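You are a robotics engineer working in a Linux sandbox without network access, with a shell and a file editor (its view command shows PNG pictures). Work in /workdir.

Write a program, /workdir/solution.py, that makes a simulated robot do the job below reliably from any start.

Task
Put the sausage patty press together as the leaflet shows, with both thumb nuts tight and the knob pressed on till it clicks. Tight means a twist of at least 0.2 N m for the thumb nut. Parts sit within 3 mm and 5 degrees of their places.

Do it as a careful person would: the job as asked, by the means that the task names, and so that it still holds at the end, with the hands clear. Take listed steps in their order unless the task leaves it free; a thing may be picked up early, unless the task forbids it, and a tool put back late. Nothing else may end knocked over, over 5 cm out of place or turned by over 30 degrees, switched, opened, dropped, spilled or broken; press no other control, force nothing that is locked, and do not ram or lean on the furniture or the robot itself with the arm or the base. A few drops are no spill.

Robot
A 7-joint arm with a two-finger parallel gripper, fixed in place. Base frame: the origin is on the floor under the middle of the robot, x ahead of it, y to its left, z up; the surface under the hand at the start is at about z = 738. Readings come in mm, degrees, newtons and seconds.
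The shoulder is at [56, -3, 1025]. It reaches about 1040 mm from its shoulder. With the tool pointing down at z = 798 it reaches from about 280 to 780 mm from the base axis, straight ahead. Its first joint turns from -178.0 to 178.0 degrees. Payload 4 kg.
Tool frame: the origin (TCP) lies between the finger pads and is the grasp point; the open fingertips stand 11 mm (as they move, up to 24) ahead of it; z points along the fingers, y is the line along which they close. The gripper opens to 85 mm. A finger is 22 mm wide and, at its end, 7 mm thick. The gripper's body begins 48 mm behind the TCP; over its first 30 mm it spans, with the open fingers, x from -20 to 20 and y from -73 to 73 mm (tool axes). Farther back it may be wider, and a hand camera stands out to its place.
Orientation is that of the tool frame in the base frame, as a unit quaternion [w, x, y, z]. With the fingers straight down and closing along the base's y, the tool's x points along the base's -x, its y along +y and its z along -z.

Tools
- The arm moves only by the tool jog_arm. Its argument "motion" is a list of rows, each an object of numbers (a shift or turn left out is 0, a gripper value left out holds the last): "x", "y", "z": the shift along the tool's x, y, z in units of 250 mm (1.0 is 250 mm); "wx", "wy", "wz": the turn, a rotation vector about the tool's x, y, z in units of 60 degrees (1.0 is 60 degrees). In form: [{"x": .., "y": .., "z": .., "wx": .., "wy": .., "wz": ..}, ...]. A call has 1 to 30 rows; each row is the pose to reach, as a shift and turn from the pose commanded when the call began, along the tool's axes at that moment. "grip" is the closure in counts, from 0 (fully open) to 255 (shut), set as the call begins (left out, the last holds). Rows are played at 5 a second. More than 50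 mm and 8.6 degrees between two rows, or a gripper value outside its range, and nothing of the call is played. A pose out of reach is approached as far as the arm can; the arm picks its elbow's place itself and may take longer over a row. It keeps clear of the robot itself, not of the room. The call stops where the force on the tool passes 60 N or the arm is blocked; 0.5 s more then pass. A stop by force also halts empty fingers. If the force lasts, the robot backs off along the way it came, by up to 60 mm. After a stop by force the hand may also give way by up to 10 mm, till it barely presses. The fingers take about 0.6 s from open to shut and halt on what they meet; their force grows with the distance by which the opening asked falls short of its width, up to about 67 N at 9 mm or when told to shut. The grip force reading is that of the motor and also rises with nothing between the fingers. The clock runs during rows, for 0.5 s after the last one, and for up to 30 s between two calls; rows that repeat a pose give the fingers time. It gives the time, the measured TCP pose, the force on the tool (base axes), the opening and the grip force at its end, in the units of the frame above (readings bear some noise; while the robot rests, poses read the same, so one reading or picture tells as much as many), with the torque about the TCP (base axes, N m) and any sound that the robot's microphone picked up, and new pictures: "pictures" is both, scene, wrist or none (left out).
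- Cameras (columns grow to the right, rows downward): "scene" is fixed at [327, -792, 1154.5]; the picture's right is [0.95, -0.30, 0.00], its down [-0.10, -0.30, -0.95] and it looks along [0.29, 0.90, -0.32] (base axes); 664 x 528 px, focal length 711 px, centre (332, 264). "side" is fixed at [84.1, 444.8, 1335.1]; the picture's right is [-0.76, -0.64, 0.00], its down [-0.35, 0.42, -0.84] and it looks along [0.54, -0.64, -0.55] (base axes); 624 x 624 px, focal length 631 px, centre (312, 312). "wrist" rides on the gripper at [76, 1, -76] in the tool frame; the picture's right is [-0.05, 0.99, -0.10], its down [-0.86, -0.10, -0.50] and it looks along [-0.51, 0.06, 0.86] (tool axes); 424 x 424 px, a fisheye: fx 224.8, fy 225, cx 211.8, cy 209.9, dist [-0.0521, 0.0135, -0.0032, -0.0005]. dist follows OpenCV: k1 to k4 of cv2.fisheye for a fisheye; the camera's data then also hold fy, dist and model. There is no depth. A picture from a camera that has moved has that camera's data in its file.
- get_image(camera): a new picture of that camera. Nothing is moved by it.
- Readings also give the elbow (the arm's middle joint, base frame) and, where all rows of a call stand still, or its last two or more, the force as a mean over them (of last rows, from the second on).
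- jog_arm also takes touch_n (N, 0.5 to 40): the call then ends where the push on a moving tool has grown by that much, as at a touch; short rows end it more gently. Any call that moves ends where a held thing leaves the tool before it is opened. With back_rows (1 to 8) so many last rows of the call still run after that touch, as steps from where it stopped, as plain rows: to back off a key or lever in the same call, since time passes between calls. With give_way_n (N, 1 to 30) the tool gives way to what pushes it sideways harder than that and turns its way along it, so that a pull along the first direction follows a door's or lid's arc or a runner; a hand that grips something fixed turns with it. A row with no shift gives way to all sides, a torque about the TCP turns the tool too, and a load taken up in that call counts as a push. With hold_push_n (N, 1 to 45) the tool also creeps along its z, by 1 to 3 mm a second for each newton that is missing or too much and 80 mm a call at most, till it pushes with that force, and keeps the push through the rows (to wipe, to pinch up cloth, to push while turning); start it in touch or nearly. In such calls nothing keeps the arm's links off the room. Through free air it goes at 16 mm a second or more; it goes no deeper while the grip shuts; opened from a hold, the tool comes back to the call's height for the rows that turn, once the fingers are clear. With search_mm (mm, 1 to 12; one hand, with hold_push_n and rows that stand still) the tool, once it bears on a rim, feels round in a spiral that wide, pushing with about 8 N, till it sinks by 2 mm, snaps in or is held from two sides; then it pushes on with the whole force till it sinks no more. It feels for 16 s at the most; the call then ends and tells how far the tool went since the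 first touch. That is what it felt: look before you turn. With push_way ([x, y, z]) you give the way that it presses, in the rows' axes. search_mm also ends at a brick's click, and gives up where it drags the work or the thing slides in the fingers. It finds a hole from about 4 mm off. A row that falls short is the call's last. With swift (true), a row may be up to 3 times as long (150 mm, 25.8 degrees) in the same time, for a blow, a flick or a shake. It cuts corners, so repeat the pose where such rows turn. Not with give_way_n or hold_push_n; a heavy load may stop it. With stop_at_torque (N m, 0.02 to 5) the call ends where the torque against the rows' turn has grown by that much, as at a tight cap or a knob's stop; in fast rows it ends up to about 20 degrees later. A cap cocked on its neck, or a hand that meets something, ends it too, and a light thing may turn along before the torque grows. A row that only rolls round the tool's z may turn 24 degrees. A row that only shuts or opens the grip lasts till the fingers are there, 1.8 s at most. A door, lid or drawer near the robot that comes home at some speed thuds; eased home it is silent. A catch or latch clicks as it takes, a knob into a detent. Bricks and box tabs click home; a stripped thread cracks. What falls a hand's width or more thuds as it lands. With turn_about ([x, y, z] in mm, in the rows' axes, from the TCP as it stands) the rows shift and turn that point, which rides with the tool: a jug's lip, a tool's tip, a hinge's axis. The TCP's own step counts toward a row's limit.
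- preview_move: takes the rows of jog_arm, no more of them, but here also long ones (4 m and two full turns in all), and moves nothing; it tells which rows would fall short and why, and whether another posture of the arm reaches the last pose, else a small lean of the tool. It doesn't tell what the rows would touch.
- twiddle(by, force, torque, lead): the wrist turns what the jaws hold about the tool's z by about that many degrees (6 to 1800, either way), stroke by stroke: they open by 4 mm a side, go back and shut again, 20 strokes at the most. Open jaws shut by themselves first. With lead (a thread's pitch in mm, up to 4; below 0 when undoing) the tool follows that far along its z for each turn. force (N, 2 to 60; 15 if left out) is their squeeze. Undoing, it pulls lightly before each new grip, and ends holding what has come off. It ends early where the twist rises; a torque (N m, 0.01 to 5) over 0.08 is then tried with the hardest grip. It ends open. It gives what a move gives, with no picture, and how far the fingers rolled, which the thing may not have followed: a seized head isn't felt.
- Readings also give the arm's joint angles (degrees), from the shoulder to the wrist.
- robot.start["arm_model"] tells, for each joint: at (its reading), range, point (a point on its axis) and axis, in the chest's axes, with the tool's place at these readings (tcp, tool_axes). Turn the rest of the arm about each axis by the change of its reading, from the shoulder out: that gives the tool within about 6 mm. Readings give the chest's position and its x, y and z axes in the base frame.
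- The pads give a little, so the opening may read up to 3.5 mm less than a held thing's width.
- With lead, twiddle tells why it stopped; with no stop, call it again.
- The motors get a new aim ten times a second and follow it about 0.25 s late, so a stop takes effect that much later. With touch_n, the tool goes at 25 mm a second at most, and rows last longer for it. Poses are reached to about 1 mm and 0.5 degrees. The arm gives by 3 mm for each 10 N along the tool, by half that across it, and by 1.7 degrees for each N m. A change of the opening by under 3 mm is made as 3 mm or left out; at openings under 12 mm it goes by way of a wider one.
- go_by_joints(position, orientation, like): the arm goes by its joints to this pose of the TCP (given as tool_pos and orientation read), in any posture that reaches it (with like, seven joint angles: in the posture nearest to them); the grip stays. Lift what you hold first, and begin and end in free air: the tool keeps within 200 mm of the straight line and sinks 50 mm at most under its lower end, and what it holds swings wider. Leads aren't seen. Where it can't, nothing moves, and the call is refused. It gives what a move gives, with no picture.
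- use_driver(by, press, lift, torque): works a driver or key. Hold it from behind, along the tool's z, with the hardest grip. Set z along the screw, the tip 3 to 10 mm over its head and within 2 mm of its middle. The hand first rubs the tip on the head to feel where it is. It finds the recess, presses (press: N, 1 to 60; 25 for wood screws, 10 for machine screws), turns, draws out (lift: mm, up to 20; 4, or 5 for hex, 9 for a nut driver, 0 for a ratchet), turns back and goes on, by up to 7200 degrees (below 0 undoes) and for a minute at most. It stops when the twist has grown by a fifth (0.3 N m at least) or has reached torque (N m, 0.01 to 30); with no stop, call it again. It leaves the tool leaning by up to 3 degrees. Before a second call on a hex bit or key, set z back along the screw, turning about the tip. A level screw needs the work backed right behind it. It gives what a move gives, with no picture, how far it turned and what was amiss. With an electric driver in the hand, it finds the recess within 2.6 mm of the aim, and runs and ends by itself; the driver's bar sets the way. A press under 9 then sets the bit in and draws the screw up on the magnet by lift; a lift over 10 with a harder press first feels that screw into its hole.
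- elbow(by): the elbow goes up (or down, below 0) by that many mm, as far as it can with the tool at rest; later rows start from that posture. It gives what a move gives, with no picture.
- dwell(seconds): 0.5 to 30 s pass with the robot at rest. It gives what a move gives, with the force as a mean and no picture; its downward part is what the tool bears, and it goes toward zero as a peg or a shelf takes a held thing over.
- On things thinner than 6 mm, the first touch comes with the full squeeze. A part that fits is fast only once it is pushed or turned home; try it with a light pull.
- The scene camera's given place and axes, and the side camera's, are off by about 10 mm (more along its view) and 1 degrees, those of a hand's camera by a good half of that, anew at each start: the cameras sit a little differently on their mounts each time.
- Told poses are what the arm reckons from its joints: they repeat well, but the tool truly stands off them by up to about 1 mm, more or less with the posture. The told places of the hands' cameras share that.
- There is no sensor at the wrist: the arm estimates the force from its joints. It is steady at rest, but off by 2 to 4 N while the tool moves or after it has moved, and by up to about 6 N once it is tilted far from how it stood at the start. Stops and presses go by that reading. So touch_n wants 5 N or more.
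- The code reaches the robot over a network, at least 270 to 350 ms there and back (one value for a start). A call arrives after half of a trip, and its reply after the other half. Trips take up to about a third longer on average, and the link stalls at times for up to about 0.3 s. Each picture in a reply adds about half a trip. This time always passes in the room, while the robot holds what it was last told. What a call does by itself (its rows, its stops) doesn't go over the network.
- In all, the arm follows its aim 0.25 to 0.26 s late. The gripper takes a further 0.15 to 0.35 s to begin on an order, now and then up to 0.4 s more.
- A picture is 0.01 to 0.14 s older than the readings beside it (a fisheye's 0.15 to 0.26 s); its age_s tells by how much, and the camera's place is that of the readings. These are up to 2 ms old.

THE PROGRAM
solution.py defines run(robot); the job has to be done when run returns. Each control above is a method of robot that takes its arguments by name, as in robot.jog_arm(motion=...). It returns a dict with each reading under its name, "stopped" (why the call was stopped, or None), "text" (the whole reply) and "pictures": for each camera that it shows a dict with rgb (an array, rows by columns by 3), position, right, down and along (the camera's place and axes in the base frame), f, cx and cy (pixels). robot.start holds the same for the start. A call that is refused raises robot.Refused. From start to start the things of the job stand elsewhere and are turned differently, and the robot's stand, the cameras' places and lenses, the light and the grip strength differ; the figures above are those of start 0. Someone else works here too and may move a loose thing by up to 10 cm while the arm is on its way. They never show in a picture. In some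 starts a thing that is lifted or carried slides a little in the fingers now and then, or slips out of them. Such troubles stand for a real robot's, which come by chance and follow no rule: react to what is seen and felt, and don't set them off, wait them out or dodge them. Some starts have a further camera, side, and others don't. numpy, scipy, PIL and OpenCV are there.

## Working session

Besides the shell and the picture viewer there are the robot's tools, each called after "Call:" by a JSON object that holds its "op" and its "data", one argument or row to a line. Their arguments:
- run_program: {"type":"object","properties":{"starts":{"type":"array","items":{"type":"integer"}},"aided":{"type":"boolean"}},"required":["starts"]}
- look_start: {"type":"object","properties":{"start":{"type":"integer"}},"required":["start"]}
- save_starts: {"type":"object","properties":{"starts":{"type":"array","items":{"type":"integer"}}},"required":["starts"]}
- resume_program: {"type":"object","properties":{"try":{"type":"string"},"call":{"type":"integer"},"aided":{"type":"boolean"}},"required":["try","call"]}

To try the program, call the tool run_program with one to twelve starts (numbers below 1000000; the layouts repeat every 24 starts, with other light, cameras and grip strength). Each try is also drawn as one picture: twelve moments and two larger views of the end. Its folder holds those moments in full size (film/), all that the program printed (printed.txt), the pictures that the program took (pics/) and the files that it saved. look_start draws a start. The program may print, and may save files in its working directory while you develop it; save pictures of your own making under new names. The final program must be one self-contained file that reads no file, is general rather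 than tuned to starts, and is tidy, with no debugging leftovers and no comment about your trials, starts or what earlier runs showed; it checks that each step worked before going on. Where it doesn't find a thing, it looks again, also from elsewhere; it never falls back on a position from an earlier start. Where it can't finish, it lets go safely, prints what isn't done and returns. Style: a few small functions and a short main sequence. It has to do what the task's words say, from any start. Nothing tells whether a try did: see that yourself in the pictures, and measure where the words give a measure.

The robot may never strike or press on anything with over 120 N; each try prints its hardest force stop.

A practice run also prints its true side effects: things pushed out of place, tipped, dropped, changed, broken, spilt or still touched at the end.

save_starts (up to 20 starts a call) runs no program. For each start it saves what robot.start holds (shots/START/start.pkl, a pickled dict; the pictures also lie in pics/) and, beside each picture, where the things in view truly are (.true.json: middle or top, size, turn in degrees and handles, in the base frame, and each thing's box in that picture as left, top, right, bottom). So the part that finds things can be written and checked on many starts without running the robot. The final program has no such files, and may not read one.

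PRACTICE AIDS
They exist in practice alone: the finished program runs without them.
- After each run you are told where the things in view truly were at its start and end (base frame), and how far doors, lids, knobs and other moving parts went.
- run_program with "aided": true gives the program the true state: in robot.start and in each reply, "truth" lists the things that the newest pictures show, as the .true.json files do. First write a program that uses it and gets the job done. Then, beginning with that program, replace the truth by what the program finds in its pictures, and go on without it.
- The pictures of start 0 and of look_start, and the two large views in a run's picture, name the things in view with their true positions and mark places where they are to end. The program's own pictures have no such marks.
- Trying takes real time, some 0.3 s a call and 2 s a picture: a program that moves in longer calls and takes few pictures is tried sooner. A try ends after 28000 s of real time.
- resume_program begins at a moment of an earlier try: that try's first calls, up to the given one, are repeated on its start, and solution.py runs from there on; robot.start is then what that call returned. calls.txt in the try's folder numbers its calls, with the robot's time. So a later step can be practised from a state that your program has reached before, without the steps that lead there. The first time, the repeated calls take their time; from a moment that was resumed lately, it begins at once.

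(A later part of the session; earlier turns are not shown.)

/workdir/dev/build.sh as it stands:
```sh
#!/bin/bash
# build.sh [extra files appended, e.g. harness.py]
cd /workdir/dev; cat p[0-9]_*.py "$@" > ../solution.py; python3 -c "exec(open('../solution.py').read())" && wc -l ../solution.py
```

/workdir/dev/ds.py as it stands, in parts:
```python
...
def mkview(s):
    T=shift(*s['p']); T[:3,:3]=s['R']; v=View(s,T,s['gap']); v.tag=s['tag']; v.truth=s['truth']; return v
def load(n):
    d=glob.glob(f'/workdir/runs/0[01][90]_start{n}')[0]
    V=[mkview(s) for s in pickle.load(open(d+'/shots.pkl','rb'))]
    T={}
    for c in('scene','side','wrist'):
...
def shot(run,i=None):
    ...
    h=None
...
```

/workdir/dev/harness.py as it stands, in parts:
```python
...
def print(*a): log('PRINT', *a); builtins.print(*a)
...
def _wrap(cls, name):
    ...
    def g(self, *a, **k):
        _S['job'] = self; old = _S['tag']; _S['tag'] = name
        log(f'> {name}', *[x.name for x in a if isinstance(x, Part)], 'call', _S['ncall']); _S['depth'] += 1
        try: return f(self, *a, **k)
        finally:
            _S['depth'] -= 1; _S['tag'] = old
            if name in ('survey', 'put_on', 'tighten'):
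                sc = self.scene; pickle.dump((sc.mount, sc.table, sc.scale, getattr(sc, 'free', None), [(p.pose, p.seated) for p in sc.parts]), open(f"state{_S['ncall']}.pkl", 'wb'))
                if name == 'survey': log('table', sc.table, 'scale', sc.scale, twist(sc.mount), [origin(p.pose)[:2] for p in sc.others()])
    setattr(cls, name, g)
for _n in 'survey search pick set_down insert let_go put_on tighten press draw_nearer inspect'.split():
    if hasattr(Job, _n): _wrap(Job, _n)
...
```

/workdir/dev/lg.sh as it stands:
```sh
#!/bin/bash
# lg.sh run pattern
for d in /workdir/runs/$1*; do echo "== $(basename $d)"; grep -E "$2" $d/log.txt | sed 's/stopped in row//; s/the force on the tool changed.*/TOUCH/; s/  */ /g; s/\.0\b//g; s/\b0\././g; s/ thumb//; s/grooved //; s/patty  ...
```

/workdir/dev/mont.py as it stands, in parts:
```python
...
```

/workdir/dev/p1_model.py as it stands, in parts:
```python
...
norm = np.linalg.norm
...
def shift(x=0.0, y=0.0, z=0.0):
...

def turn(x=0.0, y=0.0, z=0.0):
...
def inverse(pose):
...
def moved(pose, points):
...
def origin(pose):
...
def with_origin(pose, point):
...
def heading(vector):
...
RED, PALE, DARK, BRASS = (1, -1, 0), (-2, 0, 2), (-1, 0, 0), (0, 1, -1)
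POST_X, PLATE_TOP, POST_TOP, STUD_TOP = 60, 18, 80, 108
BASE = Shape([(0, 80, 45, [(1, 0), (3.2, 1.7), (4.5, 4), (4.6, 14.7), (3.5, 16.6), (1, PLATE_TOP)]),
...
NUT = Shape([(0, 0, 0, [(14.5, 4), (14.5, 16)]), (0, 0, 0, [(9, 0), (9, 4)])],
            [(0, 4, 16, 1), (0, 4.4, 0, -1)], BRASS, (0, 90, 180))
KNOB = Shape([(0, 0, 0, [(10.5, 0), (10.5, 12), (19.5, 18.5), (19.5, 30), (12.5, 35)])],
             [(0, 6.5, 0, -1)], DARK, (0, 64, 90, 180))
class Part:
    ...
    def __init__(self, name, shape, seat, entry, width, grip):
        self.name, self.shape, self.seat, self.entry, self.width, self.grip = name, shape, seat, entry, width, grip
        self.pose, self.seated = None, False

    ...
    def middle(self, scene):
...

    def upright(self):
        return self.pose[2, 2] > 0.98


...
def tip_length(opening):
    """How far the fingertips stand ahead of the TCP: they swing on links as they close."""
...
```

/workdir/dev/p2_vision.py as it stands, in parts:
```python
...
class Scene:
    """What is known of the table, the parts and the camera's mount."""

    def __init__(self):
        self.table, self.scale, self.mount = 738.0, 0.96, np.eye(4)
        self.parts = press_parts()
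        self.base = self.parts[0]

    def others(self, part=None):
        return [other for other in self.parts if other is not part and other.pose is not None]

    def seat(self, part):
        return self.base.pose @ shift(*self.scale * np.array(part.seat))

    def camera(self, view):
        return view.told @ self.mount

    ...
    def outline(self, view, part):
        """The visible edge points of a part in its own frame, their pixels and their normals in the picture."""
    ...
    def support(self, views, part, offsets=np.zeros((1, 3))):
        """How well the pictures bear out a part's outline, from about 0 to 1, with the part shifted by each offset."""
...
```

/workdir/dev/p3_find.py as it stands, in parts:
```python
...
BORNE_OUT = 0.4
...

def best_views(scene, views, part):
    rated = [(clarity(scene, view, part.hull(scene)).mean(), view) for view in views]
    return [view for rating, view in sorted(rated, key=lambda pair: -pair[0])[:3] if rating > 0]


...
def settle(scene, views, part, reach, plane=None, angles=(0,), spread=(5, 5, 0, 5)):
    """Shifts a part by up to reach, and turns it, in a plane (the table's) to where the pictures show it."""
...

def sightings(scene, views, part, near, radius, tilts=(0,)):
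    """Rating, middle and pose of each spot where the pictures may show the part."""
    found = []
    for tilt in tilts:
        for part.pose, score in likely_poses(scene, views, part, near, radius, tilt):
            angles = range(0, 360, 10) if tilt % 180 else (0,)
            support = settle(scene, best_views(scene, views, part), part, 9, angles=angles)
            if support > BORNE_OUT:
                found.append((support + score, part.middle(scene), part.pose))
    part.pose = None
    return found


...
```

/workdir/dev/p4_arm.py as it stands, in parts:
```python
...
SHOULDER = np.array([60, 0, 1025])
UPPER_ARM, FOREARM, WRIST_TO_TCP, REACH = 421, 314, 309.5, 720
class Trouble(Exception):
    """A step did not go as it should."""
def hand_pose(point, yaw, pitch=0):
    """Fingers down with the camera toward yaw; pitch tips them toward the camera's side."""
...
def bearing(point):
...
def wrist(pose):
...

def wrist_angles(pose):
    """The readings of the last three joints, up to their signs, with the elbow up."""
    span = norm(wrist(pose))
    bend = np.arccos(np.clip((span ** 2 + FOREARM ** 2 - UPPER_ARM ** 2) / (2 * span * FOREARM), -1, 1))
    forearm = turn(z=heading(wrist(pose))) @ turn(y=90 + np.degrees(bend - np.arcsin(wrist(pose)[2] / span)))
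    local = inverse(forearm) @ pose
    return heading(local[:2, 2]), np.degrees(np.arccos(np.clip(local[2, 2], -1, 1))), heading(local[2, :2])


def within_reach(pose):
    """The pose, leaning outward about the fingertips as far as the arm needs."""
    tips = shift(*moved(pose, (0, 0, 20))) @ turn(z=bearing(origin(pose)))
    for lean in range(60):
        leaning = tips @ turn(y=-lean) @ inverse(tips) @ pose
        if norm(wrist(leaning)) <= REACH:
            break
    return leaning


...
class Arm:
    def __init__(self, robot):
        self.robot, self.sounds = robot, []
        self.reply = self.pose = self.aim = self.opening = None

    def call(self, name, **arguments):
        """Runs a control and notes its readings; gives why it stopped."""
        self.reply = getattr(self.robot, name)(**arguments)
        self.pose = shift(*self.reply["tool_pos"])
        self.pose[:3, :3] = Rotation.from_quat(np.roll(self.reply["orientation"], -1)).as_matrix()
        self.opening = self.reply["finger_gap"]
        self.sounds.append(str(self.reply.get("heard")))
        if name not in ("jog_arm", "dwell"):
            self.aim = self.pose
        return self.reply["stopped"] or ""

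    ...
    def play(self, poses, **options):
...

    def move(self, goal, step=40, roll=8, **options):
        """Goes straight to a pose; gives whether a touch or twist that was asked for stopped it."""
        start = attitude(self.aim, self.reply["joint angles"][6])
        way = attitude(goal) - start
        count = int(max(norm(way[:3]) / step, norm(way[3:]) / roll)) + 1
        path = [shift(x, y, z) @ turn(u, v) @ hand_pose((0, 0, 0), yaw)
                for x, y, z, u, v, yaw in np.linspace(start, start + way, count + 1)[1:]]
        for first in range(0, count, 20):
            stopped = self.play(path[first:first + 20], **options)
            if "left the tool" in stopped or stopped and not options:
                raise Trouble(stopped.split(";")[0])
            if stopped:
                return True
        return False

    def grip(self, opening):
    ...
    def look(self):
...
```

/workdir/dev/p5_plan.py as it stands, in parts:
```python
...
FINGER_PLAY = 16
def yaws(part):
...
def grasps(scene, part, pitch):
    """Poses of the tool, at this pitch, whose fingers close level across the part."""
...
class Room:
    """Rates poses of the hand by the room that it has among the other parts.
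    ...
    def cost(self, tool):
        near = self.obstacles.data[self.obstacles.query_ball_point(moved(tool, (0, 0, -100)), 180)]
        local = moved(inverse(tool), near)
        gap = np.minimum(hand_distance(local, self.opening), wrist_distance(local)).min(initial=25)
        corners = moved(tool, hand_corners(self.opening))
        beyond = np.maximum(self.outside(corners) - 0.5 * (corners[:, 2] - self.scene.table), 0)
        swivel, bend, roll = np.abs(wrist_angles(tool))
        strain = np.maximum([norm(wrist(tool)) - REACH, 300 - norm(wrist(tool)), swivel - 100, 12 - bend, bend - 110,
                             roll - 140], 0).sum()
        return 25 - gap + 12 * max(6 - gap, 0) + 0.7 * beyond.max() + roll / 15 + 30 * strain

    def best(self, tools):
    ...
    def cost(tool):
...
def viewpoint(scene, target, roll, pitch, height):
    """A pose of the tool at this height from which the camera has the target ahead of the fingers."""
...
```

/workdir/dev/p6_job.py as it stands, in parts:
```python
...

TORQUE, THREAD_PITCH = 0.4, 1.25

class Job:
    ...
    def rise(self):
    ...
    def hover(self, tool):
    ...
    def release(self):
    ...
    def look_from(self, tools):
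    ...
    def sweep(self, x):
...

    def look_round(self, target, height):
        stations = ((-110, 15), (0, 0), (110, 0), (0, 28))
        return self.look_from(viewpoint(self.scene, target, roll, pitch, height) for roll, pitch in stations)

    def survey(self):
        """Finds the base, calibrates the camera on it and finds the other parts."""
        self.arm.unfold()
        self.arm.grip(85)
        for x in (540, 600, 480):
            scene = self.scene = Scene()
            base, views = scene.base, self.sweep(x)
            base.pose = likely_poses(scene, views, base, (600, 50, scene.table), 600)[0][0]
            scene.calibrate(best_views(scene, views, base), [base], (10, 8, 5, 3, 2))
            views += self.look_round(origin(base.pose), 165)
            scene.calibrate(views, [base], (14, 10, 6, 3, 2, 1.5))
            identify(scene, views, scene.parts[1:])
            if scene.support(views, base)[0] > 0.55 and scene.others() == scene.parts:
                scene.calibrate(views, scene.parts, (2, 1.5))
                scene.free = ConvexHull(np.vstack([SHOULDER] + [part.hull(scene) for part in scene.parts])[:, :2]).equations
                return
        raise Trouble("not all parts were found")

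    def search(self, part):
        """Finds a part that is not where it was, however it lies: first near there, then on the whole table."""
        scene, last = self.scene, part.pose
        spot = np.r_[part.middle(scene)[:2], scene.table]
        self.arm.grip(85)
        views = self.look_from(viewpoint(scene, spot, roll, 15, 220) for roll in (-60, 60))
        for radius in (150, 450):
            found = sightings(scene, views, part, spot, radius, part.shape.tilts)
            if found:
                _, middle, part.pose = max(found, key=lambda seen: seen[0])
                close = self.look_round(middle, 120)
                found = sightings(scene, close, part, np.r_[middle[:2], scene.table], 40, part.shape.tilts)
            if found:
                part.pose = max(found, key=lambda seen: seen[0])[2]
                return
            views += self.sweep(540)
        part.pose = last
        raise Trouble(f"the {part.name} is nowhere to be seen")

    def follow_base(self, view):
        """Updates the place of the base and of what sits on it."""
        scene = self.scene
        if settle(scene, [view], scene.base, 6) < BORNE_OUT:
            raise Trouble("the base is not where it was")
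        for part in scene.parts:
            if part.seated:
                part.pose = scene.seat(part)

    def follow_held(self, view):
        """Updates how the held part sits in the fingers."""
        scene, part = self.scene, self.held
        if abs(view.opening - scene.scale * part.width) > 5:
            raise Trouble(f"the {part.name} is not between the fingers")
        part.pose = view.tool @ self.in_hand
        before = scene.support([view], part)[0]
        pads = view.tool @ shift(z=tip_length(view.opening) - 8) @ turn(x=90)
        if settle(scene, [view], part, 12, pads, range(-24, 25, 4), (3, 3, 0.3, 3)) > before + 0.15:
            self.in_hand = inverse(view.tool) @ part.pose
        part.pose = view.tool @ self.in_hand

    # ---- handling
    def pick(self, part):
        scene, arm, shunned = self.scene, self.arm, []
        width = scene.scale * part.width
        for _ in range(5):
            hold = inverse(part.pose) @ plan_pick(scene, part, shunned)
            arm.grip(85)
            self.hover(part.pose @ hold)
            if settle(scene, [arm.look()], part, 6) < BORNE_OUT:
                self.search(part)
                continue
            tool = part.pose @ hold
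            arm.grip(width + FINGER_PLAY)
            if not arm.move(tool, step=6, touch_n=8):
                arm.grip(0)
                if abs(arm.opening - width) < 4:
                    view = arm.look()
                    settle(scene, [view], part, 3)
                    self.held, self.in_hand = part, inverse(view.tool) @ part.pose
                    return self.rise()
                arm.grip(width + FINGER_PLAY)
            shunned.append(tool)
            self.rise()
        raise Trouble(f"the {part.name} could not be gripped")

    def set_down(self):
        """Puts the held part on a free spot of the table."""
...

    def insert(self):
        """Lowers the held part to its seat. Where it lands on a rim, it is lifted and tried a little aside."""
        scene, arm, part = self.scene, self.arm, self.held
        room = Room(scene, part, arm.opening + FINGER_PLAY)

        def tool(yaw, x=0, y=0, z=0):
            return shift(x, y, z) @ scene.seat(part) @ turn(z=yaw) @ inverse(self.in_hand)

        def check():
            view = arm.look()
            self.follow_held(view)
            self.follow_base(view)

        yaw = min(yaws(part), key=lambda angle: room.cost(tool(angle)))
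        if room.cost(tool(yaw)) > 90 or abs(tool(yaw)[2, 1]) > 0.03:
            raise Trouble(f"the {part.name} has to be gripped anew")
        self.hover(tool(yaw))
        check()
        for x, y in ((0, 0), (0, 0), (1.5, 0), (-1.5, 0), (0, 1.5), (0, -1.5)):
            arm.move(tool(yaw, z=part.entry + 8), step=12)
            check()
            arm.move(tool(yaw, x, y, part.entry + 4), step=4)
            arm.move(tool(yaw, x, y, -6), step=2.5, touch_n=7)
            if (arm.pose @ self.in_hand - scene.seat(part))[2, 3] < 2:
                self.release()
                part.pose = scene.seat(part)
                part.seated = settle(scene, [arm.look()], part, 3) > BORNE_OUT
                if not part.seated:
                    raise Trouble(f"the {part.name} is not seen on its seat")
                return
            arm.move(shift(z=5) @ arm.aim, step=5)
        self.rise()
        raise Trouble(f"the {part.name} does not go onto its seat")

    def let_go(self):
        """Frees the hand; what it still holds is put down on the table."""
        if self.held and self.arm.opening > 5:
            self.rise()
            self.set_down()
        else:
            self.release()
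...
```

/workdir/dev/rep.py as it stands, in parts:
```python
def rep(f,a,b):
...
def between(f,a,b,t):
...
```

View /workdir/dev/a.png

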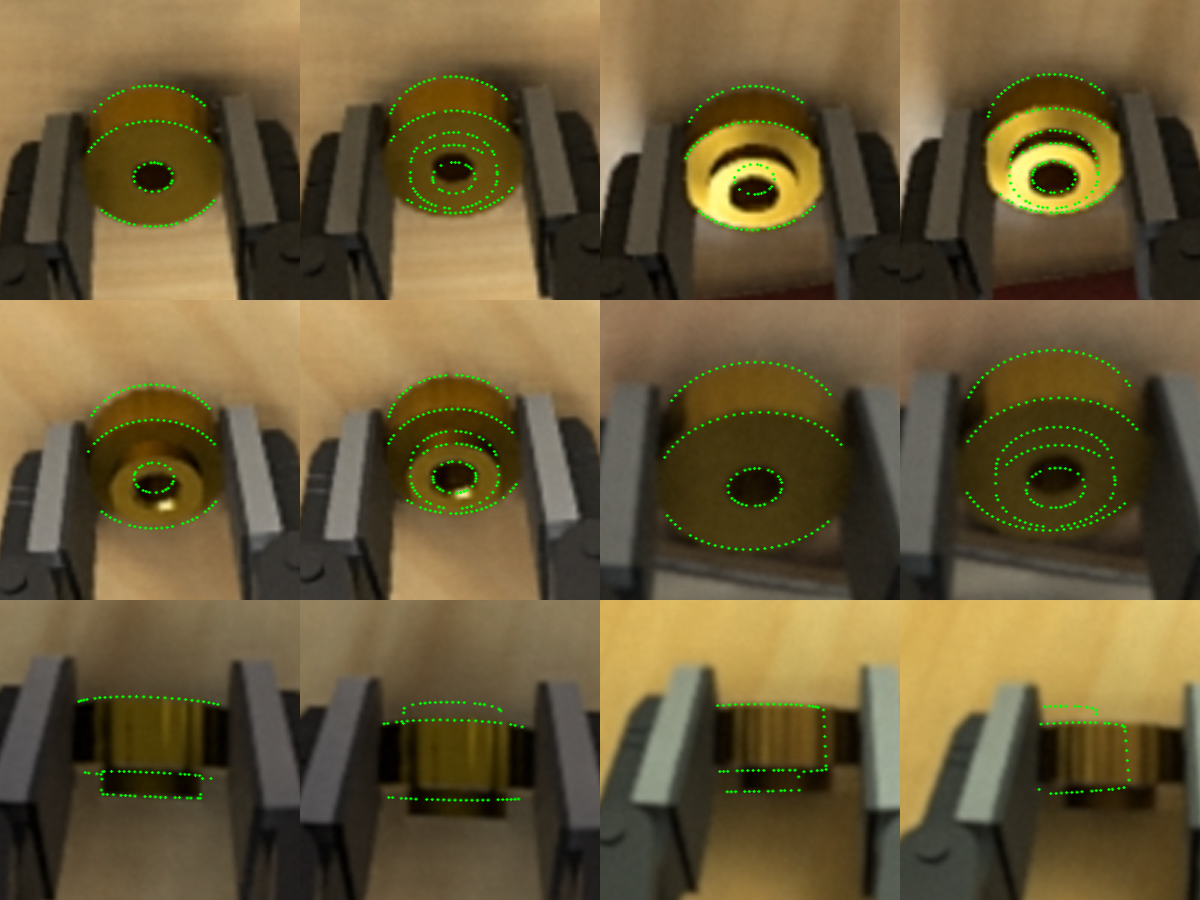

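```bash
cd /workdir/dev; cat > t12.py <<'E'
from ds import *
G=pickle.load(open('grips.pkl','rb')); C={}
def ev(sc,V,p): return (sc.support(V,p)[0]-0.35)*sum(len(sc.outline(v,p)[0]) for v in V)
for k0 in (1,5,7):
  o=[]
  for run,i,k,t,b,pitch in G:
    if k==k0 or (k,k0)==(6,5):
        if run not in C: C[run]=shot(run)
        sc,v,h=shot(C[run],i); p=sc.parts[k]; P=p.pose; e=[]
        for q in (P,P@shift(z=sc.scale*p.shape.height)@turn(x=180)):
            p.pose=q; settle(sc,[v],p,6); e.append(round(ev(sc,[v],p)))
        o.append(f'{t}/{b}:{e[0]},{e[1]}')
  print(k0,*o)
for run,idx,k,c in [('014_start2',range(17,21),5,(462,154)),('014_start8',range(16,20),5,(495,110)),('014_start8',range(24,28),5,(508,115)),('014_start3',range(17,21),1,None),('014_start3',range(41,45),1,None),('014_start3',range(25,29),1,None),('014_start3',range(33,37),1,None),('014_start7',range(37,41),7,None),('014_start7',range(45,49),7,None),('014_start7',range(53,57),7,None),('014_start7',range(61,65),7,None)]:
    S=C[run]; sc=shot(S,idx[0])[0]; V=[mkview(S[i]) for i in idx]; p=sc.parts[k]; c=c or p.middle(sc)[:2]
    t=min(V[0].truth,key=lambda t:norm(np.array(t['centre'][:2])-c))
    out=[]
    for r,m,p.pose in sightings(sc,V,p,np.r_[c,sc.table],40,p.shape.tilts): out.append(f"t{np.degrees(np.arccos(np.clip(p.pose[2,2],-1,1))):.0f} {r:.2f} {ev(sc,V,p):.0f};")
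    print(run,idx[0],t['name'],t['tilt'],*out)
E
python3 t12.py; ./lg.sh 013 'twiddle|left the|snap|hold_push' 230 | head -50
```

```text
1 0/0:59,48 0/0:38,27 0/0:59,48 0/0:54,46 0/0:24,20 0/0:37,28 0/0:63,54 0/0:63,57 0/0:34,24 90/90:39,36 180/180:72,60 90/90:61,57 90/90:39,34 0/0:52,41 0/0:35,30
5 0/0:34,4 180/0:23,60 180/0:13,44 0/0:34,6 0/0:35,6 0/0:20,3 0/0:41,-3 0/0:42,10 0/0:38,-33 0/0:43,-11 0/0:40,-1 0/0:34,10 90/90:16,-2 0/0:28,-5 0/0:24,5 90/90:13,5
7 0/0:35,-12 0/0:36,-2 1/0:26,-13 0/0:40,-1 180/0:3,75 None/0:32,-24 None/0:32,-15 None/90:30,1 None/180:38,-3 None/90:31,-11 0/0:35,-16 0/0:34,-26 90/90:33,2 180/180:29,-9 90/90:40,-12 65/64:23,6
014_start2 17 thumb nut 180 t0 2.06 136; t180 1.95 162;
014_start8 16 thumb nut 90 t0 1.32 19; t90 1.32 48;
== 013_start0
 #59 jog_arm t 118 {} [731.5, -53.5, 896.4] F [-1.1, -1.2, 1] T [.14, -.13, .03] gap 12.8 j [ 32.5 86.2 -120. ] 6: the held thing left the tool thud 
 PRINT Trying again: 6: the held thing left the tool.
 #145 jog_arm t 276 {} [565, -122.7, 885.8] F [-2.2, -1, -.3] T [.14, -.34, -.15] gap 0 j [ 2.5 57.8 15.3] 6: the held thing left the tool 
 PRINT Trying again: 6: the held thing left the tool.
 #275 twiddle t 477 {'by': 1800, 'force': 15, 'torque': .3, 'lead': 1.25} [480, -9.1, 865.5] F [.1, -1.3, 2.6] T [.27, .07, .07] gap 0 j [ 2.3 44.9 8.7] the jaws are shut, and hold nothing 
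 #276 twiddle t 479 {'by': 1800, 'force': 15, 'torque': .3, 'lead': 1.25} [480.1, -9.1, 865.6] F [.2, -1.2, 2.5] T [.25, .09, .07] gap 0 j [ 2.3 44.9 8.7] the jaws are shut, and hold nothing 
 #277 twiddle t 482 {'by': 1800, 'force': 15, 'torque': .3, 'lead': 1.25} [480.1, -9.1, 865.6] F [.2, -1.2, 2.6] T [.25, .09, .07] gap 0 j [ 2.3 44.9 8.7] the jaws are shut, and hold nothing 
 #278 twiddle t 484 {'by': 1800, 'force': 15, 'torque': .3, 'lead': 1.25} [480.1, -9.1, 865.6] F [.1, -1.1, 2.4] T [.23, .07, .05] gap 0 j [ 2.3 44.9 8.7] the jaws are shut, and hold nothing 
 #279 twiddle t 486 {'by': 1800, 'force': 15, 'torque': .3, 'lead': 1.25} [480.1, -9.1, 865.6] F [.2, -1.2, 2.6] T [.27, .08, .07] gap 0 j [ 2.3 44.9 8.7] the jaws are shut, and hold nothing 
 #306 twiddle t 592 {'by': 1800, 'force': 15, 'torque': .3, 'lead': 1.25} [588.2, 29.7, 860.2] F [.3, -.8, -.4] T [.14, .02, .03] gap 41.6 j [ 49.8 63.9 -168.1] None 920 
 #307 twiddle t 652 {'by': 1800, 'force': 15, 'torque': .3, 'lead': 1.25} [587.4, 29.9, 858.3] F [-.2, -.6, 1.9] T [.08, .08, .05] gap 41.6 j [ 49.9 64.1 -168.8] None 720 
 #308 twiddle t 716 {'by': 1800, 'force': 15, 'torque': .3, 'lead': 1.25} [587, 29.6, 857] F [-1.7, 1.4, .5] T [-.17, -.32, -.01] gap 41.6 j [ 10. 54.8 -36.1] the twist at the wrist rose to the torque asked for 553 
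 #334 jog_arm t 760 {'hold_push_n': 20} [535.4, 9.9, 917.9] F [-1, -.1, 19.7] T [.1, .19, -.02] gap 0 j [-.6 58.1 .2] None 
 #335 jog_arm t 762 {'hold_push_n': 30} [535.3, 9.9, 916.9] F [-5.4, 1.3, 30.4] T [-.09, .38, 0] gap 0 j [-.6 58.2 .2] None snap 
== 013_start1
 #183 twiddle t 388 {'by': 1800, 'force': 15, 'torque': .3, 'lead': 1.25} [600.7, 65.7, 855.8] F [-2.6, 1.2, 1.4] T [-.15, -.11, -.12] gap 41.6 j [ 44.8 64.4 -172.8] None 930 
 #184 twiddle t 450 {'by': 1800, 'force': 15, 'torque': .3, 'lead': 1.25} [599.9, 66, 854.8] F [-1.9, -1.3, .7] T [.25, -.1, .07] gap 41.6 j [ 44.6 64. -163.1] None 710 
 #185 twiddle t 503 {'by': 1800, 'force': 15, 'torque': .3, 'lead': 1.25} [598.9, 65.4, 854.1] F [-.9, .6, 2.5] T [-.14, -.16, -.13] gap 41.6 j [ 2. 56.1 -18.5] the twist at the wrist rose to the torque asked for 424 
 #218 twiddle t 622 {'by': 1800, 'force': 15, 'torque': .3, 'lead': 1.25} [651.6, 164, 854.9] F [-.5, .9, 1.5] T [-.33, .01, -.1] gap 41.6 j [ 37.1 70.7 -160.5] None 900 
 #219 twiddle t 696 {'by': 1800, 'force': 15, 'torque': .3, 'lead': 1.25} [651.6, 163.9, 853.1] F [-.9, .4, 2.5] T [-.02, .25, .05] gap 41.6 j [ 36.9 70.5 -160.4] None 900 
 #220 twiddle t 734 {'by': 1800, 'force': 15, 'torque': .3, 'lead': 1.25} [652.4, 164.3, 853] F [-1, .3, 3.1] T [-.13, .1, -.08] gap 41.2 j [ 3.4 66.7 -28.5] the twist at the wrist rose to the torque asked for 270 
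 #246 jog_arm t 778 {'hold_push_n': 20} [626.6, 115.7, 909.6] F [-6.1, -1.9, 19.7] T [-.16, .02, 0] gap 0 j [-3.4 67.9 -1.7] None 
 #247 jog_arm t 780 {'hold_push_n': 30} [626.8, 115.4, 909.4] F [-7.5, -2.3, 29.4] T [-.01, .1, .05] gap 0 j [-3.3 67.6 -1.7] None 
 #248 jog_arm t 783 {'hold_push_n': 38} [626.8, 115.4, 908.6] F [-11, -3.5, 38.1] T [.05, .27, .06] gap 0 j [-3.3 67.8 -1.7] None snap 
== 013_start2
 #143 twiddle t 315 {'by': 1800, 'force': 15, 'torque': .3, 'lead': 1.25} [552.5, 175, 863.1] F [.4, 1.1, -.4] T [.03, .04, .13] gap 42 j [ 44.3 63.2 -168.8] None 920 
 #144 twiddle t 375 {'by': 1800, 'force': 15, 'torque': .3, 'lead': 1.25} [553.4, 174.9, 859.4] F [.3, .3, -1.1] T [-.03, 0, .05] gap 41.6 j [ 44.9 62.8 -168.4] None 720 
 #145 twiddle t 414 {'by': 1800, 'force': 15, 'torque': .3, 'lead': 1.25} [552, 175.7, 858.4] F [0, 1.4, -1.3] T [-.15, .08, -.01] gap 41.6 j [ 1.1 54.9 -25.1] the twist at the wrist rose to the torque asked for 244 
 #172 twiddle t 521 {'by': 1800, 'force': 15, 'torque': .3, 'lead': 1.25} [665.7, 193, 863.3] F [-.9, .6, -1.4] T [.12, -.15, -.13] gap 42.3 j [ 33.9 73.6 -158.4] None 900 
 #173 twiddle t 582 {'by': 1800, 'force': 15, 'torque': .3, 'lead': 1.25} [665.4, 192.7, 860.8] F [.4, 1.4, -.5] T [-.23, .13, .14] gap 42.3 j [ 33.4 74. -158.8] None 720 
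 #174 twiddle t 620 {'by': 1800, 'force': 15, 'torque': .3, 'lead': 1.25} [665.8, 192.4, 860.4] F [.3, 0, .1] T [.05, -.13, .04] gap 42.3 j [ 1.8 69.1 -26.8] the twist at the wrist rose to the torque asked for 270 
 #200 jog_arm t 667 {'hold_push_n': 20} [609.4, 184.6, 920.5] F [-4.3, -2.3, 21] T [.11, .1, -.01] gap 0 j [-4.2 70. -2.1] None snap 
== 013_start4
 #161 twiddle t 346 {'by': 1800, 'force': 15, 'torque': .3, 'lead': 1.25} [590.7, 222.9, 867.2] F [.3, -2.8, .1] T [.4, .1, -.21] gap 44 j [ 39.9 67.9 -165.6] None 890 
 #162 twiddle t 420 {'by': 1800, 'force': 15, 'torque': .3, 'lead': 1.25} [590.5, 223.6, 863.9] F [.7, -1.6, -.7] T [.36, .1, -.06] gap 43.6 j [ 39.9 67.5 -165.6] None 900 
 #163 twiddle t 460 {'by': 1800, 'force': 15, 'torque': .3, 'lead': 1.25} [589.9, 223.1, 862.9] F [.4, -1.7, -.7] T [.26, .08, -.13] gap 43.6 j [ 20.7 62.4 -95.7] the twist at the wrist rose to the torque asked for 322 
 #190 twiddle t 569 {'by': 1800, 'force': 15, 'torque': .3, 'lead': 1.25} [580, 341.7, 866.4] F [-.1, -2.2, -1.3] T [.36, -.05, -.13] gap 44.4 j [ 32.1 71.1 -157.9] None 910 
 #191 twiddle t 629 {'by': 1800, 'force': 15, 'torque': .3, 'lead': 1.25} [580.2, 341.5, 865.1] F [.4, -2.5, 0] T [.49, .18, -.12] gap 44.4 j [ 32.1 71.5 -157.8] None 720 
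 #192 twiddle t 682 {'by': 1800, 'force': 15, 'torque': .3, 'lead': 1.25} [580.5, 341.2, 863.8] F [.8, -3.1, -.4] T [.52, .14, -.04] gap 43.6 j [ 10. 68.9 -69.2] the twist at the wrist rose to the torque asked for 476 
 #205 jog_arm t 706 {} [535.6, 222, 932.6] F [-.2, -3.5, -.3] T [.43, .05, -.1] gap 0 j [-6.8 66. -.5] 6: the held thing left the tool thud 
 PRINT Trying again: 6: the held thing left the tool.Traceback (most recent call last):
  File "/workdir/dev/t12.py", line 16, in <module>
    t=min(V[0].truth,key=lambda t:norm(np.array(t['centre'][:2])-c))
ValueError: min() iterable argument is empty
```

```bash
cd /workdir; cat > solution.py <<'E'
def run(robot):
    for t in (0.3,0.5,0.8,1.5):
        r=robot.twiddle(by=400,force=15,torque=t,lead=1.25)
        print(t,r['clock'],r['tool_pos'],r['stopped'],r.get('heard'),r.get('fingers rolled'),r['ft_force'],r['wrist_torque'])
        if t==0.3: print(r['text'][-500:])
        r=robot.get_image(camera='scene')
        print([(x['name'],x['centre'],x['yaw']) for x in r['truth'] if x['name'] in('press base','thumb nut')])
    print([x for x in r['truth'] if x['name']=='thumb nut'][0])
E
sed -n 140,146p runs/013_start2/calls.txt | cut -c1-150
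```

```text
140 246.9 s dwell
141 247.2 s get_image
142 250.4 s jog_arm
143 314.6 s twiddle
144 375.3 s twiddle
145 413.9 s twiddle
146 415.3 s jog_arm
```

Call:
{"op": "resume_program", "data": {
  "try": "runs/013_start2",
  "call": 144,
  "aided": true
}}

```text
start 2: the program ran to its end; ended at 492 s after 8 calls; force stops 0; side effects: the hand isn't clear of press base; picture: runs/015_start2/film.png
truly, at the start (base frame, mm): press base middle [610.0, 183.0, 794.0], turned 8.0 degrees; grooved disc middle [804.0, 323.0, 749.0], turned -54.0 degrees; patty ring middle [577.0, 14.0, 760.0], turned 128.0 degrees; plunger middle [691.0, 373.0, 794.0], turned -56.0 degrees; cross bar middle [732.0, 50.0, 749.0], turned -37.0 degrees; thumb nut middle [604.0, 348.0, 750.0], turned -88.0 degrees; thumb nut middle [471.0, -6.0, 750.0], turned -131.0 degrees; press knob middle [480.0, 285.0, 759.0], turned -150.0 degrees; sausage patty middle [643.0, -110.0, 752.0], turned -156.0 degrees; biscuit bottom middle [641.0, -185.0, 753.0], turned 179.0 degrees; sausage patty middle [721.0, -111.0, 752.0], turned -86.0 degrees; biscuit bottom middle [720.0, -186.0, 753.0], turned -111.0 degrees; small sheet pan middle [721.0, -148.0, 746.0], turned -91.0 degrees
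truly, at the end (base frame, mm): press base middle [507.0, 206.0, 794.0], turned 133.0 degrees; grooved disc middle [507.0, 207.0, 766.0], turned 64.0 degrees; patty ring middle [507.0, 207.0, 777.0], turned -114.0 degrees; plunger middle [506.0, 206.0, 823.0], turned 63.0 degrees; cross bar middle [507.0, 207.0, 825.0], turned 134.0 degrees; thumb nut middle [604.0, 348.0, 750.0], turned -88.0 degrees; thumb nut middle [546.0, 165.0, 840.0], turned 176.0 degrees; press knob middle [545.0, 332.0, 759.0], turned -36.0 degrees; sausage patty middle [643.0, -110.0, 752.0], turned -156.0 degrees; sausage patty middle [721.0, -111.0, 752.0], turned -86.0 degrees; small sheet pan middle [721.0, -148.0, 746.0], turned -91.0 degrees; biscuit bottom middle [641.0, -185.0, 753.0], turned 179.0 degrees; sausage patty middle [800.0, -112.0, 752.0], turned -16.0 degrees; biscuit bottom middle [720.0, -186.0, 753.0], turned -111.0 degrees; leaflet middle [975.0, 158.0, 865.0], turned -101.0 degrees; biscuit bottom middle [799.0, -187.0, 753.0], turned -41.0 degrees
0.3 413.9 [552.3, 174.7, 859.3] the twist at the wrist rose to the torque asked for None 244.0 [0.4, 1.3, -0.7] [-0.13, 0.16, 0.01]
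clock: 413.9
tool_pos: [552.3, 174.7, 859.3]
orientation: [-0.002, 0.998, -0.064, -0.003]
ft_force: [0.4, 1.3, -0.7]
mean force: [0.41, 1.17, -0.61]
wrist_torque: [-0.13, 0.16, 0.01]
finger_gap: 41.6
grasp_force: 0.0
joint angles: [20.0, 39.4, 1.3, 85.9, -1.4, 55.1, -25.4]
elbow: [313.1, 85.9, 1350.0]
chest position: [-0.0, -0.0, 1024.8]
chest axes: [[1.0, 0.0, 0.0], [0.0, 1.0, 0.0], [0.0, 0.0, 1.0]]
fingers rolled: 244.0
strokes: 4
stopped: the twist at the wrist rose to the torque asked for
[('press base', [609.0, 182.0, 794.0], 9.0), ('thumb nut', [604.0, 348.0, 750.0], -88.0), ('thumb nut', [553.0, 174.0, 840.0], 68.0)]
0.5 426.5 [552.2, 174.8, 859.3] the twist at the wrist rose to the torque asked for None 1.0 [0.5, 0.0, 0.3] [-0.16, 0.04, -0.04]
[('press base', [609.0, 182.0, 794.0], 8.0), ('thumb nut', [604.0, 348.0, 750.0], -88.0), ('thumb nut', [553.0, 174.0, 840.0], 61.0)]
0.8 456.4 [553.7, 166.3, 861.0] the twist at the wrist rose to the torque asked for None 181.0 [-0.7, 1.3, -0.4] [-0.21, -0.15, 0.0]
[('press base', [500.0, 179.0, 794.0], 165.0), ('thumb nut', [604.0, 348.0, 750.0], -88.0), ('thumb nut', [556.0, 164.0, 840.0], -150.0)]
1.5 491.3 [547.1, 165.5, 864.1] None None 400.0 [0.5, 0.6, -0.9] [-0.09, -0.04, -0.14]
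[('press base', [507.0, 206.0, 794.0], 133.0), ('thumb nut', [604.0, 348.0, 750.0], -88.0), ('thumb nut', [546.0, 165.0, 840.0], 176.0)]
{'name': 'thumb nut', 'centre': [604.0, 348.0, 750.0], 'size': [29.0, 29.0, 15.0], 'yaw': -88.0, 'tilt': 0, 'foot_top_z': [742.0, 758.0]}
```

```bash
cd /workdir; cat > solution.py <<'E'
def run(robot):
    def tr():
        r=robot.get_image(camera='scene')
        return [(x['centre'],x['yaw']) for x in r['truth'] if x['name']=='press base' or x['name']=='thumb nut' and x['centre'][2]>800]
    r=robot.twiddle(by=1800,force=15,lead=1.25)
    print(r['clock'],r['tool_pos'],r['stopped'],r.get('fingers rolled'),r['wrist_torque'],r['joint angles'][6],tr())
    r=robot.jog_arm(motion=[{}]*4,grip=255); print(r['finger_gap'],r['ft_force'],r['wrist_torque'])
    r=robot.jog_arm(motion=[{}]*8,hold_push_n=20); print(r['tool_pos'],r['ft_force'],r['wrist_torque'],tr())
    for i in range(12):
        r=robot.jog_arm(motion=[{'wz':k/60} for k in (1,2,3,4,4,4)],hold_push_n=20)
        print(r['joint angles'][6],r['tool_pos'][2],r['ft_force'],r['wrist_torque'][2],r['stopped'],r.get('heard'),tr())
E
```

```text
(no output)
```

Call:
{"op": "resume_program", "data": {
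  "try": "runs/013_start2",
  "call": 144,
  "aided": true
}}

```text
start 2: the program ran to its end; ended at 466 s after 29 calls; force stops 0; side effects: press bridge is still touched; press nut1 is still touched; picture: runs/016_start2/film.png
truly, at the start (base frame, mm): press base middle [610.0, 183.0, 794.0], turned 8.0 degrees; grooved disc middle [804.0, 323.0, 749.0], turned -54.0 degrees; patty ring middle [577.0, 14.0, 760.0], turned 128.0 degrees; plunger middle [691.0, 373.0, 794.0], turned -56.0 degrees; cross bar middle [732.0, 50.0, 749.0], turned -37.0 degrees; thumb nut middle [604.0, 348.0, 750.0], turned -88.0 degrees; thumb nut middle [471.0, -6.0, 750.0], turned -131.0 degrees; press knob middle [480.0, 285.0, 759.0], turned -150.0 degrees; sausage patty middle [643.0, -110.0, 752.0], turned -156.0 degrees; biscuit bottom middle [641.0, -185.0, 753.0], turned 179.0 degrees; sausage patty middle [721.0, -111.0, 752.0], turned -86.0 degrees; biscuit bottom middle [720.0, -186.0, 753.0], turned -111.0 degrees; small sheet pan middle [721.0, -148.0, 746.0], turned -91.0 degrees
truly, at the end (base frame, mm): press base middle [609.0, 183.0, 794.0], turned 8.0 degrees; patty ring middle [609.0, 183.0, 777.0], turned 120.0 degrees; plunger middle [609.0, 183.0, 823.0], turned -63.0 degrees; cross bar middle [610.0, 183.0, 825.0], turned 8.0 degrees; thumb nut middle [604.0, 348.0, 750.0], turned -88.0 degrees; thumb nut middle [553.0, 175.0, 840.0], turned 48.0 degrees; press knob middle [480.0, 285.0, 759.0], turned -150.0 degrees; sausage patty middle [643.0, -110.0, 752.0], turned -156.0 degrees; sausage patty middle [721.0, -111.0, 752.0], turned -86.0 degrees; small sheet pan middle [721.0, -148.0, 746.0], turned -91.0 degrees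; biscuit bottom middle [641.0, -185.0, 753.0], turned 179.0 degrees; sausage patty middle [800.0, -112.0, 752.0], turned -16.0 degrees; biscuit bottom middle [720.0, -186.0, 753.0], turned -111.0 degrees; leaflet middle [975.0, 158.0, 865.0], turned -101.0 degrees; biscuit bottom middle [799.0, -187.0, 753.0], turned -41.0 degrees
429.8 [551.9, 175.6, 859.2] it turns too hard, or the strokes slip, at about 0.55 N m 251.0 [-0.12, 0.24, -0.07] 73.2 [([609.0, 183.0, 794.0], 8.0), ([552.0, 175.0, 840.0], 66.0)]
27.6 [-0.3, 0.5, 0.1] [0.17, -0.53, -0.02]
[551.8, 175.5, 859.0] [-5.5, -2.5, 17.5] [0.05, -0.19, -0.13] [([609.0, 183.0, 794.0], 8.0), ([552.0, 175.0, 840.0], 67.0)]
70.3 858.8 [-4.5, -1.8, 18.1] 0.18 None None [([609.0, 183.0, 794.0], 8.0), ([552.0, 175.0, 840.0], 64.0)]
67.0 858.5 [-6.3, -2.5, 20.8] 0.58 None None [([609.0, 183.0, 794.0], 8.0), ([552.0, 175.0, 840.0], 60.0)]
64.0 858.3 [-4.8, -4.0, 19.3] 0.53 None None [([609.0, 183.0, 794.0], 8.0), ([552.0, 175.0, 840.0], 57.0)]
60.7 858.0 [-6.6, -2.3, 18.5] 0.71 None None [([609.0, 183.0, 794.0], 8.0), ([552.0, 175.0, 840.0], 54.0)]
57.6 857.8 [-6.1, -3.5, 20.1] 0.85 None None [([609.0, 183.0, 794.0], 8.0), ([552.0, 175.0, 840.0], 52.0)]
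54.2 857.2 [-4.5, -2.9, 18.0] 0.62 None None [([609.0, 183.0, 794.0], 8.0), ([552.0, 175.0, 840.0], 51.0)]
50.7 856.4 [-5.5, -1.7, 16.4] 0.61 None None [([609.0, 183.0, 794.0], 8.0), ([552.0, 175.0, 840.0], 50.0)]
47.1 856.0 [-5.1, -2.9, 19.1] 0.55 None None [([609.0, 183.0, 794.0], 8.0), ([552.0, 175.0, 840.0], 49.0)]
44.0 855.8 [-4.0, -1.5, 19.0] 0.57 None None [([609.0, 183.0, 794.0], 8.0), ([552.0, 175.0, 840.0], 48.0)]
40.8 855.6 [-5.7, -3.3, 17.9] 0.61 None None [([609.0, 183.0, 794.0], 8.0), ([552.0, 175.0, 840.0], 48.0)]
37.2 855.6 [-5.8, -3.5, 18.7] 0.44 None None [([609.0, 183.0, 794.0], 8.0), ([552.0, 175.0, 840.0], 48.0)]
34.4 855.6 [-7.8, -4.9, 19.5] 0.75 None None [([609.0, 183.0, 794.0], 8.0), ([553.0, 175.0, 840.0], 48.0)]
```

```bash
cd /workdir/dev
cat > e1.py <<'E'
from rep import *
rep('p3_find.py','''def sightings(''','''def likeliest(scene, views, part, poses):
    """Settles a part from each of these poses and keeps the one that explains the most edges."""
    rated = []
    for part.pose in poses:
        beyond_chance = settle(scene, views, part, 6) - 0.35
        rated.append((beyond_chance * sum(len(scene.outline(view, part)[0]) for view in views), part.pose))
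    part.pose = max(rated, key=lambda pair: pair[0])[1]


def sightings(''')
between('p4_arm.py','def wrist_angles','def within_reach','''def wrist_angles(pose):
    """The sizes of the last three joint angles, with the elbow up."""
    span = norm(wrist(pose))
    bend = np.arccos(np.clip((span ** 2 + FOREARM ** 2 - UPPER_ARM ** 2) / (2 * span * FOREARM), -1, 1))
    forearm = turn(z=heading(wrist(pose))) @ turn(y=90 + np.degrees(bend - np.arcsin(wrist(pose)[2] / span)))
    local = inverse(forearm) @ pose
    return np.abs([heading(local[:2, 2]), np.degrees(np.arccos(np.clip(local[2, 2], -1, 1))), heading(local[2, :2])])


def strain(pose):
    """How far a pose lies beyond the arm's easy range; 0 within it."""
    swivel, bend, roll = wrist_angles(pose)
    span = norm(wrist(pose))
    return np.maximum([span - REACH, 300 - span, swivel - 100, 12 - bend, bend - 110, roll - 140], 0).sum()


''')
rep('p4_arm.py','self.robot, self.sounds = robot, []','self.robot, self.sounds = robot, ""')
rep('p4_arm.py','''        self.reply = getattr(self.robot, name)(**arguments)
''','''        try:
            self.reply = getattr(self.robot, name)(**arguments)
        except self.robot.Refused as refusal:
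            raise Trouble(f"{name} was refused ({refusal})") from refusal
''')
rep('p4_arm.py','self.sounds.append(str(self.reply.get("heard")))','self.sounds += self.reply.get("heard") or ""')
rep('p4_arm.py','step=40, roll=8','step=40, roll=6')
rep('p4_arm.py','stopped.split(";")[0]','stopped.split(";")[0].split(": ")[-1]')
between('p5_plan.py','        swivel, bend, roll = np.abs','    def best','''        awkward = 30 * (strain(tool) + strain(within_reach(shift(z=130) @ tool))) + wrist_angles(tool)[2] / 15
        return 25 - gap + 12 * max(6 - gap, 0) + 0.7 * beyond.max() + awkward

''')
rep('p6_job.py','TORQUE, THREAD_PITCH = 0.4, 1.25','SNUG, TIGHT, THREAD_PITCH = 0.15, 0.4, 1.25\nUPRIGHT_REACH = 695')
between('p6_job.py','    def look_round','    def survey','''    def look_round(self, target, height):
        stations = ((-110, 15), (0, 0), (110, 0), (0, 28))
        tools = [viewpoint(self.scene, target, roll, pitch, height) for roll, pitch in stations]
        return self.look_from(tool for tool in tools if strain(tool) <= min(map(strain, tools)) + 20)

''')
between('p6_job.py','    def search','    def follow_held','''    def search(self, part):
        """Finds a part that is not where it was, however it lies: first near there, then on the whole table."""
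        scene, last = self.scene, part.pose
        spot = np.r_[part.middle(scene)[:2], scene.table]
        if not self.held:
            self.arm.grip(85)
        views = self.look_from(viewpoint(scene, spot, roll, 15, 220) for roll in (-60, 60))
        for radius in (150, 450):
            found = sightings(scene, views, part, spot, radius, part.shape.tilts)
            if found:
                _, middle, part.pose = max(found, key=lambda seen: seen[0])
                close = self.look_round(middle, 120)
                found = sightings(scene, close, part, np.r_[middle[:2], scene.table], 40, part.shape.tilts)
            if found:
                return likeliest(scene, close, part, [pose for *_, pose in found])
            views += self.sweep(540)
        part.pose = last
        raise Trouble(f"the {part.name} is nowhere to be seen")

    def search_base(self):
        """Finds the base anew. Its ends look alike, so it is taken to have turned by the lesser angle."""
        scene, last = self.scene, self.scene.base.pose
        for part in scene.stack:
            part.pose = None
        try:
            self.search(scene.base)
            if scene.base.pose[:3, 0] @ last[:3, 0] < 0:
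                scene.base.pose = scene.base.pose @ turn(z=180)
        finally:
            scene.restack()

    def follow_base(self, view):
        """Updates the place of the base and of what sits on it."""
        if settle(self.scene, [view], self.scene.base, 6) < BORNE_OUT:
            self.rise()
            self.search_base()
            raise Trouble("the base was not where it had been")
        self.scene.restack()

''')
rep('p2_vision.py','''        self.base = self.parts[0]
''','''        self.base, self.stack, self.free = self.parts[0], [], None
''')
rep('p2_vision.py','''    def camera(self, view):''','''    def restack(self):
        for part in self.stack:
            part.pose = self.seat(part)

    def camera(self, view):''')
rep('p2_vision.py','"""What is known of the table, the parts and the camera\'s mount."""','''"""What is known of the table, the parts and the camera's mount.

    stack: the parts that sit on the base; free: the lines that bound the table between the robot and the parts.
    """''')
rep('p1_model.py','self.pose, self.seated = None, False','self.pose = None')
rep('p1_model.py','POST_X, PLATE_TOP, POST_TOP, STUD_TOP = 60, 18, 80, 108','POST_X, PLATE_TOP, POST_TOP, BAR_TOP, STUD_TOP = 60, 18, 80, 94, 108')
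rep('p1_model.py','''    def upright(self):''','''    def either_way_up(self, scene):
        flipped = self.pose @ shift(z=scene.scale * self.shape.height) @ turn(x=180)
        return [self.pose, flipped] if 180 in self.shape.tilts else [self.pose]

    def upright(self):''')
rep('p6_job.py','settle(scene, [view], part, 3)\n                    self.held','likeliest(scene, [view], part, part.either_way_up(scene))\n                    self.held')
between('p6_job.py','    def insert',None,'''    def insert(self):
        """Lowers the held part to its seat, if this grip allows it. From a rim it is lifted and tried a little aside."""
        scene, arm, part = self.scene, self.arm, self.held
        room = Room(scene, part, arm.opening + FINGER_PLAY)

        def tool(yaw, x=0, y=0, z=0):
            return shift(x, y, z) @ scene.seat(part) @ turn(z=yaw) @ inverse(self.in_hand)

        def check():
            view = arm.look()
            self.follow_held(view)
            self.follow_base(view)

        yaw = min(yaws(part), key=lambda angle: room.cost(tool(angle)))
        if not part.upright() or room.cost(tool(yaw)) > 90 or abs(tool(yaw)[2, 1]) > 0.03:
            return
        self.hover(tool(yaw))
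        check()
        for x, y in ((0, 0), (0, 0), (1.5, 0), (-1.5, 0), (0, 1.5), (0, -1.5)):
            arm.move(tool(yaw, z=part.entry + 8), step=12)
            check()
            arm.move(tool(yaw, x, y, part.entry + 4), step=4)
            arm.move(tool(yaw, x, y, -6), step=2.5, touch_n=7)
            if (arm.pose @ self.in_hand - scene.seat(part))[2, 3] < 2:
                self.release()
                part.pose = scene.seat(part)
                if settle(scene, [arm.look()], part, 3) < BORNE_OUT:
                    raise Trouble(f"the {part.name} is not seen on its seat")
                return scene.stack.append(part)
            arm.move(shift(z=5) @ arm.aim, step=5)
        raise Trouble(f"the {part.name} does not go onto its seat")

    def let_go(self):
        """Frees the hand; what it still holds is put down on the table."""
        if self.held and self.arm.opening > 5:
            self.rise()
            self.set_down()
        else:
            self.release()

    # ---- the steps

    def draw_nearer(self):
        """Slides the base by its far post toward the robot, if the upright hand would not reach that post."""
        scene, arm = self.scene, self.arm
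        posts = moved(scene.base.pose, scene.scale * np.array([(-POST_X, 0, 60), (POST_X, 0, 60)]))
        distance, post = max(zip(norm((posts - SHOULDER)[:, :2], axis=1), posts), key=lambda pair: pair[0])
        if distance < UPRIGHT_REACH + 5:
            return
        tool = within_reach(hand_pose(post, bearing(post)))
        pull = shift(*moved(turn(z=bearing(post)), (UPRIGHT_REACH - distance, 0, 0)))
        arm.grip(40)
        self.hover(tool)
        self.follow_base(arm.look())
        if arm.move(tool, step=6, touch_n=8):
            raise Trouble("the hand did not get down to the post")
        arm.grip(0)
        arm.move(pull @ tool, step=3, touch_n=30)
        self.release()
        self.search_base()

    def put_on(self, part):
        for attempt in range(10):
            try:
                if attempt:
                    self.let_go()
                    self.search(part)
                self.pick(part)
                self.insert()
                if part in self.scene.stack:
                    return
            except Trouble as trouble:
                print(f"Trying again: {trouble}.")
        raise Trouble(f"the {part.name} could not be put on")

    def last_stroke(self):
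        """Turns the nut slowly, pressing the base down so that it cannot turn along; gives whether it came tight."""
        arm = self.arm
        start = arm.aim
        arm.grip(0)
        arm.play([arm.aim] * 6, hold_push_n=15)
        stopped = arm.play([arm.aim @ turn(z=angle) for angle in range(1, 31)], hold_push_n=15, stop_at_torque=TIGHT)
        arm.move(with_origin(arm.pose, origin(start)))
        arm.grip(42)
        return "torque" in stopped

    def tighten(self, nut):
        scene, arm = self.scene, self.arm
        hold = inverse(nut.pose) @ shift(z=1.5) @ Room(scene, nut, 45).best(grasps(scene, nut, 0))
        arm.grip(42)
        self.hover(nut.pose @ hold)
        self.follow_base(arm.look())
        if arm.move(nut.pose @ hold, step=5, touch_n=8):
            raise Trouble(f"the hand did not get down to the {nut.name}")
        for _ in range(10):
            stopped = arm.call("twiddle", by=1800, force=15, torque=SNUG, lead=THREAD_PITCH)
            if "nothing" in stopped:
                break
            if stopped and self.last_stroke():
                nut.seat = (*nut.seat[:2], BAR_TOP)
                return self.rise()
        raise Trouble(f"the {nut.name} did not come tight")

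    def press(self, knob):
        """Pushes on the knob with the shut fingertips, harder and harder, till it clicks."""
        scene, arm = self.scene, self.arm

        def tool():
            top = moved(knob.pose, (0, 0, scene.scale * KNOB.height + tip_length(0) + 5))
            return within_reach(hand_pose(top, bearing(top)))

        arm.grip(0)
        self.hover(tool())
        self.follow_base(arm.look())
        arm.move(tool(), step=5)
        arm.move(shift(z=-12) @ tool(), step=2.5, touch_n=7)
        for force in (20, 30, 38, 45, 45):
            arm.play([arm.aim] * 8, hold_push_n=force)
            if "snap" in arm.sounds or "click" in arm.sounds:
                return self.rise()
        raise Trouble("the knob did not click")

    def inspect(self):
        """Checks in new pictures that all parts but the disc, which is hidden, still sit at their places."""
        scene = self.scene
        self.arm.grip(85)
        views = self.look_round(scene.base.middle(scene), 220)
        self.follow_base(views[1])
        for part in scene.stack[1:]:
            if settle(scene, views, part, 3) < BORNE_OUT or norm(origin(part.pose - scene.seat(part))) > 3:
                raise Trouble(f"the {part.name} is not seen at its place")

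    def persist(self, step, *parts):
        """Runs a step, and twice more if need be."""
        for _ in range(2):
            try:
                return step(*parts)
            except Trouble as trouble:
                print(f"Trying again: {trouble}.")
                self.let_go()
        step(*parts)

    def withdraw(self):
        try:
            self.let_go()
            self.arm.move(within_reach(shift(z=60) @ self.arm.aim))
        except Trouble as trouble:
            print(f"The hand is not clear: {trouble}.")


def run(robot):
    job = Job(robot)
    try:
        job.persist(job.survey)
        job.persist(job.draw_nearer)
        for part in job.scene.parts[1:]:
            job.put_on(part)
            if part.shape is NUT:
                job.persist(job.tighten, part)
            if part.shape is KNOB:
                job.persist(job.press, part)
        job.persist(job.inspect)
        print("The press is put together: both nuts are tight and the knob has clicked.")
    except Trouble as trouble:
        loose = [part.name for part in job.scene.parts[1:] if part not in job.scene.stack]
        print(f"Not done: {trouble}. Parts not on the press: {', '.join(loose) or 'none'}.")
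    job.withdraw()
''')
rep('harness.py',"[(p.pose, p.seated) for p in sc.parts]","[(p.pose, p in sc.stack) for p in sc.parts]")
rep('harness.py',"draw_nearer inspect","draw_nearer inspect last_stroke")
E
python3 e1.py; grep -n "seated" p*.py; ./build.sh harness.py
```

```text
1097 ../solution.py
```

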